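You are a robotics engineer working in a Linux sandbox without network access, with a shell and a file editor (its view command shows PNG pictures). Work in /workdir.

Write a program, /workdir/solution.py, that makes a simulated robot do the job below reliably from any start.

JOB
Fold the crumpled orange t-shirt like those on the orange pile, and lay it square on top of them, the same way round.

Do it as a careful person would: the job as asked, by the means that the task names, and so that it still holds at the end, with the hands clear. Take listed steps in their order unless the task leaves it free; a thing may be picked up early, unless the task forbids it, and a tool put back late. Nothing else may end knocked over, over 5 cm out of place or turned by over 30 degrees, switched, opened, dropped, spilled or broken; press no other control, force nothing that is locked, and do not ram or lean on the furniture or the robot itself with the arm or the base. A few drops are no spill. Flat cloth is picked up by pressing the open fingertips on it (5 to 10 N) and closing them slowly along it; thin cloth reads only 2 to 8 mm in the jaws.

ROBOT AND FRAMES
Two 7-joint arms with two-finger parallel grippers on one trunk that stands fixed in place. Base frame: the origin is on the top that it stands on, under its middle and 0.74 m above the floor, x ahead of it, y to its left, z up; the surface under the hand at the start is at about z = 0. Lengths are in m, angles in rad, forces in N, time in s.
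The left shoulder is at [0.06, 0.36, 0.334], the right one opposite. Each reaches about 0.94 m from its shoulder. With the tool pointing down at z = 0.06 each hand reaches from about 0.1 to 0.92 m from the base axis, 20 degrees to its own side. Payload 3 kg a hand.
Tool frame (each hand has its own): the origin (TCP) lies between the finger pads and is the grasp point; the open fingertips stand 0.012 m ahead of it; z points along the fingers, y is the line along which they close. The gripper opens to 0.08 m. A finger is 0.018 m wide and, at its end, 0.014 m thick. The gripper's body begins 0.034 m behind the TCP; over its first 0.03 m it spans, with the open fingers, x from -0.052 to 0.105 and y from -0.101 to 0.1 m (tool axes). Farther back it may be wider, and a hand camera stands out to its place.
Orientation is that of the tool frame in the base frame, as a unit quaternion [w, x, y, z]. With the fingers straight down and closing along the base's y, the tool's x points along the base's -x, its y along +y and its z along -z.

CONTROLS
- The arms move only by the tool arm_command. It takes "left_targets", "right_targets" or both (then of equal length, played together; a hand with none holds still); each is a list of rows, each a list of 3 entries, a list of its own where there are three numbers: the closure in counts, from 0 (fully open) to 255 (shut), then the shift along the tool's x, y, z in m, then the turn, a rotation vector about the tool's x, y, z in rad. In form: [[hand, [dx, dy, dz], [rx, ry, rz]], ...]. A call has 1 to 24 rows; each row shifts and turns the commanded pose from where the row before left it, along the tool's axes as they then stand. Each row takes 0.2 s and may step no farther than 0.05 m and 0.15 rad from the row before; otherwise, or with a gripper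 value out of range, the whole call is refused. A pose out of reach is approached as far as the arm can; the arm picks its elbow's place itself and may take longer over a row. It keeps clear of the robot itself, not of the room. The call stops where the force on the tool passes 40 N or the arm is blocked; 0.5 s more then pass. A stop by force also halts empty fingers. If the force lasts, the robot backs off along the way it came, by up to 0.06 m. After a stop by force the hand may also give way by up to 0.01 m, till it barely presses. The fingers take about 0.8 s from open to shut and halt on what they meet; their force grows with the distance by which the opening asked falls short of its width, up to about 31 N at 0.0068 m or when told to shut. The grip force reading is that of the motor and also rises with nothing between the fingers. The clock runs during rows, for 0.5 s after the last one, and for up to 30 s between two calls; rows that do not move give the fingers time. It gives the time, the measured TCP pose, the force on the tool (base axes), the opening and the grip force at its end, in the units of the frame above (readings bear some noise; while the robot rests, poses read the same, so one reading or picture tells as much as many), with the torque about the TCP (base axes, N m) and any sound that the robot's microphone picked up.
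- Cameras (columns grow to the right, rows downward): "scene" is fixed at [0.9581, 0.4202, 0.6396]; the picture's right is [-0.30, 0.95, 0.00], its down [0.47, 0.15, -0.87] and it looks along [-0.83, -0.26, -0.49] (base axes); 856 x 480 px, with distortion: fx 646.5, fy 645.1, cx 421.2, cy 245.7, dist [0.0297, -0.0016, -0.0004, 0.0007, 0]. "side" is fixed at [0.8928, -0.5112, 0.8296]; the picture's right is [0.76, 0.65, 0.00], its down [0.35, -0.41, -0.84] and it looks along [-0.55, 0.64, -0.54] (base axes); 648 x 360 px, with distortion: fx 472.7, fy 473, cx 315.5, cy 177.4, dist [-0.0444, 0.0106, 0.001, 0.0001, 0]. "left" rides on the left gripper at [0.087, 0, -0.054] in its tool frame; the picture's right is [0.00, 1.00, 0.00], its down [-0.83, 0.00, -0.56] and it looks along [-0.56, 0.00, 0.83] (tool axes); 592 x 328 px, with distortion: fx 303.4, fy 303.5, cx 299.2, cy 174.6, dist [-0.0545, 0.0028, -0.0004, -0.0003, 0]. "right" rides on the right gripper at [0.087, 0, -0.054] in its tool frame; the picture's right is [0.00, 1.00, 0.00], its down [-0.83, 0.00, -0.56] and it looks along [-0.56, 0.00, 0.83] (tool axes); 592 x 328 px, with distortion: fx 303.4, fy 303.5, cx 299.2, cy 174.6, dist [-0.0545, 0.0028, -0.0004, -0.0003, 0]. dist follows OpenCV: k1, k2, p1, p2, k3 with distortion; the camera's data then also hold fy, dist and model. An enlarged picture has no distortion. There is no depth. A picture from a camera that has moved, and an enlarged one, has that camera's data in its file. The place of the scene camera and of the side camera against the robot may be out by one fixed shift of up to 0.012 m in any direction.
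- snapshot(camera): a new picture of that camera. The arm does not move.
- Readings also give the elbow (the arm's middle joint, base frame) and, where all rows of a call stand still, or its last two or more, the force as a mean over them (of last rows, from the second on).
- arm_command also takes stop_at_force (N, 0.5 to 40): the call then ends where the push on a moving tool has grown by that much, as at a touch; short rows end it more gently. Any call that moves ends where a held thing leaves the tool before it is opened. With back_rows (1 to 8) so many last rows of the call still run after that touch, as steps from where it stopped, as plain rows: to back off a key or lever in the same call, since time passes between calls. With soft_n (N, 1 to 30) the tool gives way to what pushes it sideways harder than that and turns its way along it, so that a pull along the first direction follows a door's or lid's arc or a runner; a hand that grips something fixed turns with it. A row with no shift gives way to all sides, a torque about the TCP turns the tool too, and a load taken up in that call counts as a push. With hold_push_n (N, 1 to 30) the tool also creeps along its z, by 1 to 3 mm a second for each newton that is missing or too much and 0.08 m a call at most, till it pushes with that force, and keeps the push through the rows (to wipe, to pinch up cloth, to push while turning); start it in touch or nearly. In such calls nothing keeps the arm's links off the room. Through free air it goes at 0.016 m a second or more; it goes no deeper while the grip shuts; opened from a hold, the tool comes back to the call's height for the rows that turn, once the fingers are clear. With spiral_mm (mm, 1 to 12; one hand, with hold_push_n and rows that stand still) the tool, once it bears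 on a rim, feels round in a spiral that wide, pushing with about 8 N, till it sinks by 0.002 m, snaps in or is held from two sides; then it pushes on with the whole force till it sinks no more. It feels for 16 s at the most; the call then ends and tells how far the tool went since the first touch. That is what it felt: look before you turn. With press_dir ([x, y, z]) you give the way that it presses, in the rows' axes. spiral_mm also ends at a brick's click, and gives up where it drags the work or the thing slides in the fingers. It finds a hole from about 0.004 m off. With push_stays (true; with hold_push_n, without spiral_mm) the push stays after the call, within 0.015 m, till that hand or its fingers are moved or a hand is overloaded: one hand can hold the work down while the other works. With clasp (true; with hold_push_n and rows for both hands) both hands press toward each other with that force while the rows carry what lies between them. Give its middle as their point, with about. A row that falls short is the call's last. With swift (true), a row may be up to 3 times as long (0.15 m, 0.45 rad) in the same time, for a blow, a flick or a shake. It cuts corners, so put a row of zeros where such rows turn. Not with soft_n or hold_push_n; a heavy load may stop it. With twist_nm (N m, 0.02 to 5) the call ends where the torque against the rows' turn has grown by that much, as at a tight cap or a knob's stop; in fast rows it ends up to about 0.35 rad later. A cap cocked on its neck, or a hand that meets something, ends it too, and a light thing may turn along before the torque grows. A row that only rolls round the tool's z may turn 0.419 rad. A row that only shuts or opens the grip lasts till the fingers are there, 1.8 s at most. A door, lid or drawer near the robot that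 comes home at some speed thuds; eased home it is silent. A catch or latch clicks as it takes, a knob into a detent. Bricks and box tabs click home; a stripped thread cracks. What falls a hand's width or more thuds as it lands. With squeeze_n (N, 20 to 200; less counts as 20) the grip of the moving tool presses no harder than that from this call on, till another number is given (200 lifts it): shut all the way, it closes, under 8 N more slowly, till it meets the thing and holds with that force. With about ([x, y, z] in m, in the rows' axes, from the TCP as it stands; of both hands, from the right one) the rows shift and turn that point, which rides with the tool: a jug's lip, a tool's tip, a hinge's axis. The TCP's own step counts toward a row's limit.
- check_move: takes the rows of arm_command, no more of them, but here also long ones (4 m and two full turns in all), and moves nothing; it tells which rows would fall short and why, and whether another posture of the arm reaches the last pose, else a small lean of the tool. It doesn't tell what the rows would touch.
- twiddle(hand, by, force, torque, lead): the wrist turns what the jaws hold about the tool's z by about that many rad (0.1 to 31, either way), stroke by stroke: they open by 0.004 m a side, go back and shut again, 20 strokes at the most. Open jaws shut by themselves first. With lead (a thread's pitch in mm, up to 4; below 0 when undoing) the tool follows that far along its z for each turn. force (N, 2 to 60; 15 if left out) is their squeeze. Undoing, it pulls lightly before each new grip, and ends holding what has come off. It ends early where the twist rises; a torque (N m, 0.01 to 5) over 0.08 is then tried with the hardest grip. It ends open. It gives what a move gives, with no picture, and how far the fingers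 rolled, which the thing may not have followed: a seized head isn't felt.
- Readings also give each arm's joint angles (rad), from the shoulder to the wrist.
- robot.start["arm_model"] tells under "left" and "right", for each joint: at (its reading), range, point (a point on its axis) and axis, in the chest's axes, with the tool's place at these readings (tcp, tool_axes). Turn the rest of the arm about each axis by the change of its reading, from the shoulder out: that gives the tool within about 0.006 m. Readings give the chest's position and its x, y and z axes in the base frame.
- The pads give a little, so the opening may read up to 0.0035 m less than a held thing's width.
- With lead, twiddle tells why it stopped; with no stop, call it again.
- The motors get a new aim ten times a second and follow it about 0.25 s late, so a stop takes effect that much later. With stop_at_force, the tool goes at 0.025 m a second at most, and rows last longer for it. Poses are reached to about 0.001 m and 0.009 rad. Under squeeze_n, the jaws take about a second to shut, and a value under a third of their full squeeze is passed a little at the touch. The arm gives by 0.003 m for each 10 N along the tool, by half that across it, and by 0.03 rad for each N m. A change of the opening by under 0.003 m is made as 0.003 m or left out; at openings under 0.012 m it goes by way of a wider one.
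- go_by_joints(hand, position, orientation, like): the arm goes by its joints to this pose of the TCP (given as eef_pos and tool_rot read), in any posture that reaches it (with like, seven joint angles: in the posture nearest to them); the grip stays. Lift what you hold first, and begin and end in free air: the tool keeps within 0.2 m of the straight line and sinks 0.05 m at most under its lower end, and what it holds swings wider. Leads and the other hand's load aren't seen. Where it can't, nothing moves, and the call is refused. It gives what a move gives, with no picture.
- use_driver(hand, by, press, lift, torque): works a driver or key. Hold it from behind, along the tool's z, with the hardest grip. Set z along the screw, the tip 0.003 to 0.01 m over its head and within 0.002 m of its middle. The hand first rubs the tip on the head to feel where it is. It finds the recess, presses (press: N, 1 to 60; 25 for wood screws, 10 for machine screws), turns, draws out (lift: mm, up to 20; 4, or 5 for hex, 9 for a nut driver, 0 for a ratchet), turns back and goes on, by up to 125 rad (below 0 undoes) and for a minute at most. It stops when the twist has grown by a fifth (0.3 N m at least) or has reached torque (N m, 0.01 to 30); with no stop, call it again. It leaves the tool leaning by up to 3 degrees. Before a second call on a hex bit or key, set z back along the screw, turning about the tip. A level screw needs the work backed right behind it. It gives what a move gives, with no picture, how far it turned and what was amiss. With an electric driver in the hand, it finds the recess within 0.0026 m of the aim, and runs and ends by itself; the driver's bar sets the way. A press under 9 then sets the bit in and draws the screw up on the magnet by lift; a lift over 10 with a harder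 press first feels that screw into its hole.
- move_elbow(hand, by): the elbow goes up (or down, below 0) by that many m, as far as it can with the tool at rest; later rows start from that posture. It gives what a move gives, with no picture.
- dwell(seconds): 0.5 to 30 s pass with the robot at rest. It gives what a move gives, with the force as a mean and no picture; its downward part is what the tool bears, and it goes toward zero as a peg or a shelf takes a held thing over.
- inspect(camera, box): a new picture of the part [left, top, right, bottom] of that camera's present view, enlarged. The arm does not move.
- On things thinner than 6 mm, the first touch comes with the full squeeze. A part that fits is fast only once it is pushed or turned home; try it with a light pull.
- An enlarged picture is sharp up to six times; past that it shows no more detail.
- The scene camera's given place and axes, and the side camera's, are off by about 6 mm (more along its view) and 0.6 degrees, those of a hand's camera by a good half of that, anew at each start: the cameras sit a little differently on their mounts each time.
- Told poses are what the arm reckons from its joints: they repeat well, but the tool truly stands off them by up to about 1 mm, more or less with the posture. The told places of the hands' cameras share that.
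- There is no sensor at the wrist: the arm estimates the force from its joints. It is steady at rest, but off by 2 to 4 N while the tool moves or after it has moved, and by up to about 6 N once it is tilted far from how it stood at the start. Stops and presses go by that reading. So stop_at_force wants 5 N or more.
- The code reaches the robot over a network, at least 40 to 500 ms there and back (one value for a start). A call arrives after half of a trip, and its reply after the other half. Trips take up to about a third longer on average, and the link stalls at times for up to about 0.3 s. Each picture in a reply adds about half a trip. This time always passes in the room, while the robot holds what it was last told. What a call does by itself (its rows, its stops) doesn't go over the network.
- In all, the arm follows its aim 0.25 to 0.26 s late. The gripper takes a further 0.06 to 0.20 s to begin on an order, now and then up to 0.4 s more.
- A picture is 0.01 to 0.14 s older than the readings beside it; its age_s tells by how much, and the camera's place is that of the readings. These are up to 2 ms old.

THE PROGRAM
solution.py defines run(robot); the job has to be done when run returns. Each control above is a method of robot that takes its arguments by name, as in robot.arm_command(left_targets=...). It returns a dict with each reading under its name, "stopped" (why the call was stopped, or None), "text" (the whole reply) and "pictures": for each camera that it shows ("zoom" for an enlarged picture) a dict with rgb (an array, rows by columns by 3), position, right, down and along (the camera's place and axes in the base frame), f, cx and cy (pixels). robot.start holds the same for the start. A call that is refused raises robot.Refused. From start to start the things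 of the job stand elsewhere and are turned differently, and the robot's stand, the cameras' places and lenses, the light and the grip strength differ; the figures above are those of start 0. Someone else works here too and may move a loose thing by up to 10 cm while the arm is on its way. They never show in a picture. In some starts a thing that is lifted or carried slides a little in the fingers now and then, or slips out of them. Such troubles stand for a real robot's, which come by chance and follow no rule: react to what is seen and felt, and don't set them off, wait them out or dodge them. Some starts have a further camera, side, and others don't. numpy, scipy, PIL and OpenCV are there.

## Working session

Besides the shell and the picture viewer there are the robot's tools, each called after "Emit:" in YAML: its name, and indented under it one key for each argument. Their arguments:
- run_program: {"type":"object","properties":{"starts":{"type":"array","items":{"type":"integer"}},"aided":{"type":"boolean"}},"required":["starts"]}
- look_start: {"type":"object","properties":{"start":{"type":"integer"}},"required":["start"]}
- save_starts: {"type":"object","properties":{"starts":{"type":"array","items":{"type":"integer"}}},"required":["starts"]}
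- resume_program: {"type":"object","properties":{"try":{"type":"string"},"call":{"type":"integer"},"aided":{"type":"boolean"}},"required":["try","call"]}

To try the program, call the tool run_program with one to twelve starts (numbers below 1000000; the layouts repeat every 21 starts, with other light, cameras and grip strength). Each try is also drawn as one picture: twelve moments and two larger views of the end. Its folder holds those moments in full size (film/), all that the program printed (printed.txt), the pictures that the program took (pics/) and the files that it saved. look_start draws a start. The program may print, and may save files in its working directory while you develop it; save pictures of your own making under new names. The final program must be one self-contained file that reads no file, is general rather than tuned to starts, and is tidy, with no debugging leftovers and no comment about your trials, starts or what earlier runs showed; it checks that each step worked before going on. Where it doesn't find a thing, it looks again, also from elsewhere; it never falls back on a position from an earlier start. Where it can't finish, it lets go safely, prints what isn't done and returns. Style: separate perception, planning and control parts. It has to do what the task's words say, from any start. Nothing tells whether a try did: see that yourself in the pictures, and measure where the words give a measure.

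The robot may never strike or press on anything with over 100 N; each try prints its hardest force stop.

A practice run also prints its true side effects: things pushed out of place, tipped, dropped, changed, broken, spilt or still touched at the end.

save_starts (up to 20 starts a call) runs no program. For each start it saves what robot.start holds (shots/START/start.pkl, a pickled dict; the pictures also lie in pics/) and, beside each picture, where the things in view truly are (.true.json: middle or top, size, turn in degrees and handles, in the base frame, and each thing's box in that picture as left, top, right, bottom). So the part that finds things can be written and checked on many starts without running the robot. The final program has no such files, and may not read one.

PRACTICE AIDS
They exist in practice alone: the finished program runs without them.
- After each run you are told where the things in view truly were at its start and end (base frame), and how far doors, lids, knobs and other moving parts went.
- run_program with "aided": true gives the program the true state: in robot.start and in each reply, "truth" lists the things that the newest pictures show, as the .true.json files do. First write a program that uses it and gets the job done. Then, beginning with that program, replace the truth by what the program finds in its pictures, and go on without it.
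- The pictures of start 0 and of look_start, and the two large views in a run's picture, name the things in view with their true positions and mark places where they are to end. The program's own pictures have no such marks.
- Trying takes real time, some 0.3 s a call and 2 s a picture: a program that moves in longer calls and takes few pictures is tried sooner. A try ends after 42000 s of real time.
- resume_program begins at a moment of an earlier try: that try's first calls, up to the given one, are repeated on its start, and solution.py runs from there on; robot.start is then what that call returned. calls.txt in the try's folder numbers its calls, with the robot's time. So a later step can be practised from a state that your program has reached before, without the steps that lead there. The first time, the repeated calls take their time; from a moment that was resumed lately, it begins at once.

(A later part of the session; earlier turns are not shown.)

```bash
cd /workdir; cat dev/x1.py dev/debug.py dev/runlocal.py dev/k6.py dev/k7.py
```

```text
# ---- experiment: tucks and the hang by the middle
def plan_tuck(self, spots, outward):
    route = Route()
    grasps = self._reach(route, spots)
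    middle = np.mean([spot.point for spot in spots.values()], axis=0)
    for stage, inward, height, lean, speed in (('lift', 0.09, 0.11, 0.0, 0.25), ('lift', 0.17, 0.215, 0.0, 0.25),
                                               ('lay', 0.10, 0.10, 0.15, 0.2), ('lay', 0.05, 0.05, 0.3, 0.2), ('lay', 0.015, 0.022, 0.3, 0.15)):
        route.add(stage, {side: grasps[side].moved_to(at(spot.point - outward * inward + 0.002 * unit(spot.point - middle), height),
                                                      lean=-outward * lean, slack=HOLDING) for side, spot in spots.items()}, speed=speed)
    return self._finish(route)
Planner.tuck = plan_tuck

def plan_hang(self, spots, way, steps):
    route = Route()
    grasps = self._reach(route, spots)
    for stage, ahead, height, lean, speed in steps:
        route.add(stage, {side: grasps[side].moved_to(at(spot.point + way * ahead, height), lean=-way * lean, slack=CARRYING)
                          for side, spot in spots.items()}, speed=speed)
    return self._finish(route)
Planner.hang = plan_hang

def tuck(self, region, origin, up, outward, width):
    hem, top = origin + up * 0.1 + outward * width, origin + up * 0.35 + outward * width
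    spots = [Spot(hem - up * (region.reach(hem, -up, 0.01) - 0.014), up), Spot(top + up * (region.reach(top, up, 0.01) - 0.02), up)]
    log('tuck at', [_r(s.point) for s in spots])
    self.carry(self.best_fit(self.planner.tuck(dict(zip(order, spots)), outward) for order in (SIDES, SIDES[::-1])))
    region = self.survey()[0]
    log('widths', [(_r(region.reach(origin + up * a, -turned(up, np.pi / 2), 0.01)), _r(region.reach(origin + up * a, turned(up, np.pi / 2), 0.01))) for a in (.03, .12, .24, .33, .42)])
    return region

def film(self):
    for camera in ('scene', 'side'):
        try: self.hands.robot.snapshot(camera=camera)
        except self.hands.robot.Refused: pass

def experiment(robot):
    job = Job(robot)
    region, teal = job.survey()
    shirt = Shirt(region, teal)
    origin, up = shirt.point(0, 0), shirt.up
    left = turned(up, np.pi / 2) * np.sign(turned(up, np.pi / 2)[1])
    for outward in (-left, left):
        region = tuck(job, region, origin, up, outward, 0.095)
    middle = origin + up * ((region.farthest(up) - origin) @ up - 0.24)
    spots = {side: Spot(middle + SIGN[side] * left * (region.reach(middle, SIGN[side] * left, 0.02) - 0.018), left, 0.004) for side in SIDES}
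    route = job.first_fit([job.planner.hang(spots, -up, [('lift', -0.07, 0.12, 0, 0.2), ('lay', -0.08, 0.30, 0, 0.2), ('lay', -0.08, 0.25, 0, 0.2),
                                                          ('lay', 0.11, 0.07, 0.2, 0.2), ('lay', 0.18, 0.03, 0.2, 0.12)])])
    job.take(route, SIDES); film(job)
    job.hands.follow(route.stage('lay')[:1]); film(job)
    job.hands.follow(route.stage('lay')[1:]); job.hands.follow(route.stage('leave', 'return'))
    region = job.survey()[0]
    box = Box.around(region.points, heading(up)); log('packet', _r(box.centre), _r(box.size))
def run(robot):
    try: experiment(robot)
    except Mishap as m: print('mishap', m)


# ---- development only
import time as _time, pickle as _pickle
_LOG = open('log.txt', 'w', buffering=1)
def log(*a): print(*a, file=_LOG)
def _r(v, n=3): return np.round(np.asarray(v, float), n).tolist()
def _wrap(cls, name, show=None):
    old = getattr(cls, name)
    def new(self, *a, **k):
        t = _time.process_time()
        if cls is Job: log('>>', name, 't=%.1f' % self.hands.state['clock'])
        out = old(self, *a, **k)
        if show: log('  ', name, show(self, out, a, k), 'cpu %.1f' % (_time.process_time() - t))
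        return out
    setattr(cls, name, new)
def _sent(self, out, a, k):
    s = self.state; T = s.get('truth', []); T = T if isinstance(T, list) else T.get('things', [])
    t = [{k: v for k, v in t.items() if k in ('own_corners', 'neck', 'top_z')} for t in T if t['name'] == 'orange t-shirt']
    return '%d rows t=%.1f real=%.0f %s %s' % (len(a[0]), s['clock'], _time.time() - _T0, 'ok' if out else 'SHORT ' + str(s['stopped'])[:90], k) + ''.join(
        '\n        %s p=%s F=%s w=%.4f q=%s' % (h[0], _r(s[h + '_eef_pos']), _r(s[h + '_wrist_force'], 1), s[h + '_width'], _r(s[h + '_joint angles'], 1)) for h in SIDES if h in a[0][0]) + ('\n        %s' % t if t and _TRUTH else '')
def _fit(self, out, a, k):
    tr = self.worst
    return '%s cost %.1f n=%d T=%d worst %s at leg %.1f' % ('ok' if out else 'NONE', self.route.cost, self.free.sum(), len(self.times), _r(tr.max(0), 1), self.times[tr.max(1).argmax()])
_FILM = False; _T0 = _time.time(); _TRUTH = True; TOLERANCE = 0.09
_wrap(Hands, '_send', _sent); _wrap(RouteFitter, 'fit', _fit)
_wrap(Hands, 'settle', lambda s, o, a, k: '%s t=%.1f q=%s p=%s' % (a[0], s.state['clock'], _r(s.state[a[0] + '_joint angles'], 1), _r(s.aim[a[0]])))
_wrap(Hands, 'stretch', lambda s, o, a, k: 'short by %.3f span %.3f' % (o, s.aim['left'][1] - s.aim['right'][1]))
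_wrap(Job, 'trail', lambda s, o, a, k: 'length %.3f tail %s' % (o[2], _r(o[1].point)))
_wrap(Shirt, '__init__', lambda s, o, a, k: 'area %.2f open %d misfit %.1f uneven %.0f left %d teal %.4f lie %s %s' % (s.region.area / SHIRT.area, s.open, s.misfit * 1e3, s.unevenness() * 1e3, s.left, len(a[1]) * CELL ** 2, _r(s.lie, 2), [(n[0], g, _r(c.point), _r(c.doubt, 1)) for n in ('hem', 'sleeve') for g in (1, -1) for c in [s.corner(n, g)]]))
_wrap(Job, 'survey', lambda s, o, a, k: 'pile %s %.1f %s print %s' % (_r(s.pile.centre), np.degrees(s.pile.angle), _r(s.pile.size), _r(s.pile_print)))
_wrap(Job, 'measure', lambda s, o, a, k: '%s %.1f %s out %.3f' % (_r(o.centre), np.degrees(o.angle), _r(o.size), o.distance(a[0].outline).max()))
for _n in ('untangle', 'lay_again', 'fold_in_half', 'place'): _wrap(Job, _n)
_wrap(Job, 'fold_side', lambda s, o, a, k: 'aim %s got %s' % (_r(a[2]), _r(o)))
_wrap(Planner, 'spread', lambda s, o, a, k: '%s %s' % ({h: _r(p.point) for h, p in a[0].items()}, a[2:]))
_advance = Job.advance
def _limited(self):
    if _time.time() - _T0 > _LIMIT: raise SystemExit
    return _advance(self)
Job.advance = _limited; _LIMIT = 5000
_survey = Job.survey
def _variants(self):
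    global SLEEVES_COST, CORNER_OPENING
    out = _survey(self); x, y = self.pile.centre
    if not hasattr(self, 'variant'):
        self.variant = (round((x - .02) / .05), round((y - .03) / .05)); self.times_face_down = 1
        if self.variant in ((6, 7), (7, 8), (6, 10)): SLEEVES_COST = -4
        if self.variant in ((6, 6), (6, 10)): CORNER_OPENING = 0.04
        log('variant', self.variant, SLEEVES_COST, CORNER_OPENING)
    return out
Job.survey = _variants
_follow = Hands.follow
def _filmed(self, legs):
    _follow(self, legs)
    if legs and legs[-1].stage in ('lift', 'lay') and _FILM:
        log('   picture after', legs[-1].stage)
        for camera in ('scene', 'side'):
            if camera in self.robot.start['pictures']: self.robot.snapshot(camera=camera)
Hands.follow = _filmed
_run = run
def run(robot):
    try: _run(robot)
    except SystemExit: print('time limit')
import sys,os,time,shutil,traceback,contextlib,importlib.util,argparse
os.environ['OMP_NUM_THREADS']=os.environ['OPENBLAS_NUM_THREADS']='1'
sys.path.insert(0,os.path.dirname(os.path.abspath(__file__)))
import mock,pickle,cv2; cv2.setNumThreads(1)
ap=argparse.ArgumentParser(); ap.add_argument('seeds',nargs='+',type=int); ap.add_argument('-f',default='/workdir/dev/cur.py'); ap.add_argument('-k',default='{}'); ap.add_argument('-o',default='/workdir/local'); a=ap.parse_args()
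src=open(a.f).read()
def one(seed):
    out=f'{a.o}/{seed}'; shutil.rmtree(out,ignore_errors=True); os.makedirs(out+'/pics'); os.chdir(out); t=time.time()
    r=mock.Robot(seed,out,**eval(a.k)); ns={'__name__':'solution'}; err=''
    with open('printed.txt','w',buffering=1) as f, contextlib.redirect_stdout(f):
        try: exec(compile(src,a.f,'exec'),ns); ns['run'](r)
        except Exception: err=traceback.format_exc()[-600:]; print(err)
    r.wait(1); r.frames.append(r.overview()); r.film(); open('warn.txt','w').write('\n'.join(r.warn)); pickle.dump((r.c.x,r.frames),open('end.pkl','wb'))
    last=open('printed.txt').read().strip().split('\n')[-1][:100]
    print(seed,'sim %.0fs busy %.0fs real %.0fs'%(r.t,getattr(r,'busy',0),time.time()-t),r.verdict(),'warn',len(r.warn),'|',last,err,flush=True)
if len(a.seeds)==1: one(a.seeds[0])
else:
    import multiprocessing as mp
    with mp.Pool(2) as p: list(p.imap_unordered(one,a.seeds))
from k3 import *
def strip3(par,W):
    f='/workdir/dev/heaps/strip3_%g_%d_%g_%g_%g.npy'%(*par,W)
    F=Free(1,(.43,0,1.5708,True),bendk=par[0],layers=par[1],mu=par[2],mu_table=par[3],h=.014 if par[1]==1 else .016)
    if os.path.exists(f): F.r.c.x[:]=np.load(f); F.r.c.v[:]=0
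    else: tuck(F,-1,W=(W,W),extra=-.008,lean=.3); tuck(F,1,W=(W,W),extra=-.008,lean=.3); np.save(f,F.r.c.x)
    F.r.pile=np.array([.37,.38]); F.r.pile_yaw=0.; F.W=W
    return F
def place(F,top=.24,half=.06,apart=.3,far=0.,opening=.05,only_top=False,end=.10,start=-.13,lean=.3,zend=.075,taut=0.,shots=True,flip=0):
    o,up=axis(F); x=F.r.c.x[:,:2]; at_=((x-o)@up).max()-top; m=o+up*at_; m=(edge(F,m,LEFTWARD)+edge(F,m,-LEFTWARD))/2
    yaw={k:-SIGN[k]*np.pi/2 for k in SIDES}
    P=lambda x,y,z,l=0,f=0,t=taut:{k:[x,y+SIGN[k]*(half+t/2),z,yaw[k],-l+(.45*f+l*(f>0))*(k=='right'),-SIGN[k]*apart+f*(k=='right')] for k in SIDES}
    for k,p in P(*m,.06,t=0).items(): F.put(k,p); F.r.H[k]['w']=F.r.H[k]['cw']=opening
    F.go(P(*m,.012,t=0),T=.3); F.r.wait(.5)
    if only_top: c=F.r.c; keep=abs(c.rest[:,0])>F.W; c.w[keep]=0; c.tgt[keep]=c.x[keep]; F.jaws(0,.03); c.w[keep]=1
    F.jaws(0); px,py=F.r.pile
    F.go(P(m[0]-.07,m[1],.13),.25); F.go(P(m[0]-.08,m[1],.32),.25); F.go(P(px+start,py,.32,0,far/2),T=1.8,ease=True); F.r.wait(.5)
    if shots: F.front()
    F.go(P(px+start,py,.29,0,far/2),.2); F.go(P(px+end-.06,py,.115,lean,far),.2); F.go(P(px+end,py,zend,lean,far),.12); F.release()
def report(F):
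    P=(F.r.c.x[:,:2]-F.r.pile)*1e3; w=lambda a,b:np.ptp(P[(P[:,0]>a)&(P[:,0]<b),1]) if ((P[:,0]>a)&(P[:,0]<b)).any() else 0
    return 'x%d %d w%d %d %d y%d z%d'%(P[:,0].min(),P[:,0].max(),w(60,200),w(-30,30),w(-200,-50),(P[:,1].min()+P[:,1].max())/2,F.r.c.x[:,2].max()*1e3-41)
def shot(F,label):
    c=F.r.c; p=F.r.pile.copy(); r=report(F); F.r.pile=np.array([3.,3]); F.cam([*p,1.5],[*p,0],900,up=(1,0,0)); F.r.pile=p; im=F.shots[-1]
    cv2.rectangle(im,(120-66,120-75),(120+66,120+75),(0,255,255),1); cv2.putText(im,r,(2,12),0,.4,(255,255,0),1); cv2.putText(im,label,(2,232),0,.4,(255,255,255),1); return im
def case(par,W,kw):
    F=strip3(par,W); place(F,shots=False,**kw); return shot(F,str(W)+' '+str(kw)[1:-1].replace("'",'').replace(' ',''))
def sweep(VS,PS,f='/workdir/pics/o.png'):
    pmap(mk,[(p,W) for p in PS for W in {v[0] for v in VS}])
    ims=pmap(case,[(p,*v) for p in PS for v in VS]); n=len(VS); grid([ims[i:i+n] for i in range(0,len(ims),n)],f)
def mk(p,W): strip3(p,W)
PS=[(.0035,1,.5,.5),(.005,1,.5,.5),(.005,1,.7,.7),(.0065,1,.4,.6)]
if __name__=='__main__':
    sweep([(.095,dict(half=.07)),(.095,{}),(.095,dict(half=.05)),(.105,dict(half=.07)),(.105,{}),(.095,dict(only_top=1)),(.095,dict(far=.5)),(.095,dict(apart=0))],PS)
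from k6 import *
def strip4(par,W):
    f='/workdir/dev/heaps/strip4_%g_%d_%g_%g_%g_%g.npy'%(*par,*W)
    F=Free(1,(.43,0,1.5708,True),bendk=par[0],layers=par[1],mu=par[2],mu_table=par[3],h=.014 if par[1]==1 else .016)
    if os.path.exists(f): F.r.c.x[:]=np.load(f); F.r.c.v[:]=0
    else: tuck(F,-1,W=W,extra=-.008,lean=.3); tuck(F,1,W=W,extra=-.008,lean=.3); np.save(f,F.r.c.x)
    F.r.pile=np.array([.37,.38]); F.r.pile_yaw=0.; F.W=W[0]
    return F
def section(F,im,m):
    c=F.r.c; tri=c.T
    for v,col in((.004,(255,80,80)),(.12,(120,60,60)),(.40,(80,255,80)),(.33,(50,120,50))):
        for t in tri:
            d=c.rest[t,1]-v; P=[]
            for a,b in((0,1),(1,2),(2,0)):
                if d[a]*d[b]<0: f=d[a]/(d[a]-d[b]); p=c.x[t[a],:2]*(1-f)+c.x[t[b],:2]*f-m; P.append((int(120-p[1]*700),int(70-p[0]*700)))
            if len(P)==2: cv2.line(im,P[0],P[1],col,1,cv2.LINE_AA)
    for s in(-1,1): cv2.line(im,(int(120+s*75),0),(int(120+s*75),140),(70,70,70),1)
def hangonly(par,W,kw):
    F=strip4(par,W); half=kw.get('half',.06); apart=kw.get('apart',.3); toe=kw.get('toe',0); slack=kw.get('slack',0); opening=kw.get('opening',.05); after=kw.get('after',0); pitch=kw.get('pitch',0)
    o,up=axis(F); x=F.r.c.x[:,:2]; m=o+up*(((x-o)@up).max()-.24); m=(edge(F,m,LEFTWARD)+edge(F,m,-LEFTWARD))/2
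    P=lambda z,f=1,dx=0:{k:[m[0]+dx,m[1]+SIGN[k]*(half-f*slack/2),z,-SIGN[k]*(np.pi/2+f*toe),f*pitch,-SIGN[k]*(apart+f*after)] for k in SIDES}
    for k,p in P(.06,0).items(): F.put(k,p); F.r.H[k]['w']=F.r.H[k]['cw']=opening
    F.go(P(.012,0),T=.3); F.r.wait(.5); F.jaws(0); F.go(P(.15),.25); F.go(P(.32),.25); F.r.wait(3)
    im=np.zeros((150,240,3),np.uint8); section(F,im,m); cv2.putText(im,str(W)+str(kw)[1:-1].replace("'",'').replace(' ',''),(2,146),0,.35,(255,255,255),1); return im
def mk4(p,W): strip4(p,W)
if __name__=='__main__':
    PS=[(.004,1,.5,.5),(.006,1,.5,.5)]; A=(.095,.095)
    VS=[(A,dict(half=.08,apart=0)),(A,dict(apart=0)),(A,{}),(A,dict(half=.045)),(A,dict(after=.4)),(A,dict(after=-.5)),(A,dict(slack=.02)),(A,dict(slack=-.004)),
        (A,dict(toe=.5)),(A,dict(toe=-.5)),(A,dict(opening=.08)),(A,dict(opening=.03)),((.08,.1),{}),((.105,.095),{}),((.08,.08),dict(half=.045)),((.07,.09),dict(half=.045))]
    pmap(mk4,[(p,W) for p in PS for W in {v[0] for v in VS}])
    ims=pmap(hangonly,[(p,*v) for p in PS for v in VS]); grid([ims[0:8],ims[16:24],ims[8:16],ims[24:]],'/workdir/pics/o.png')
```

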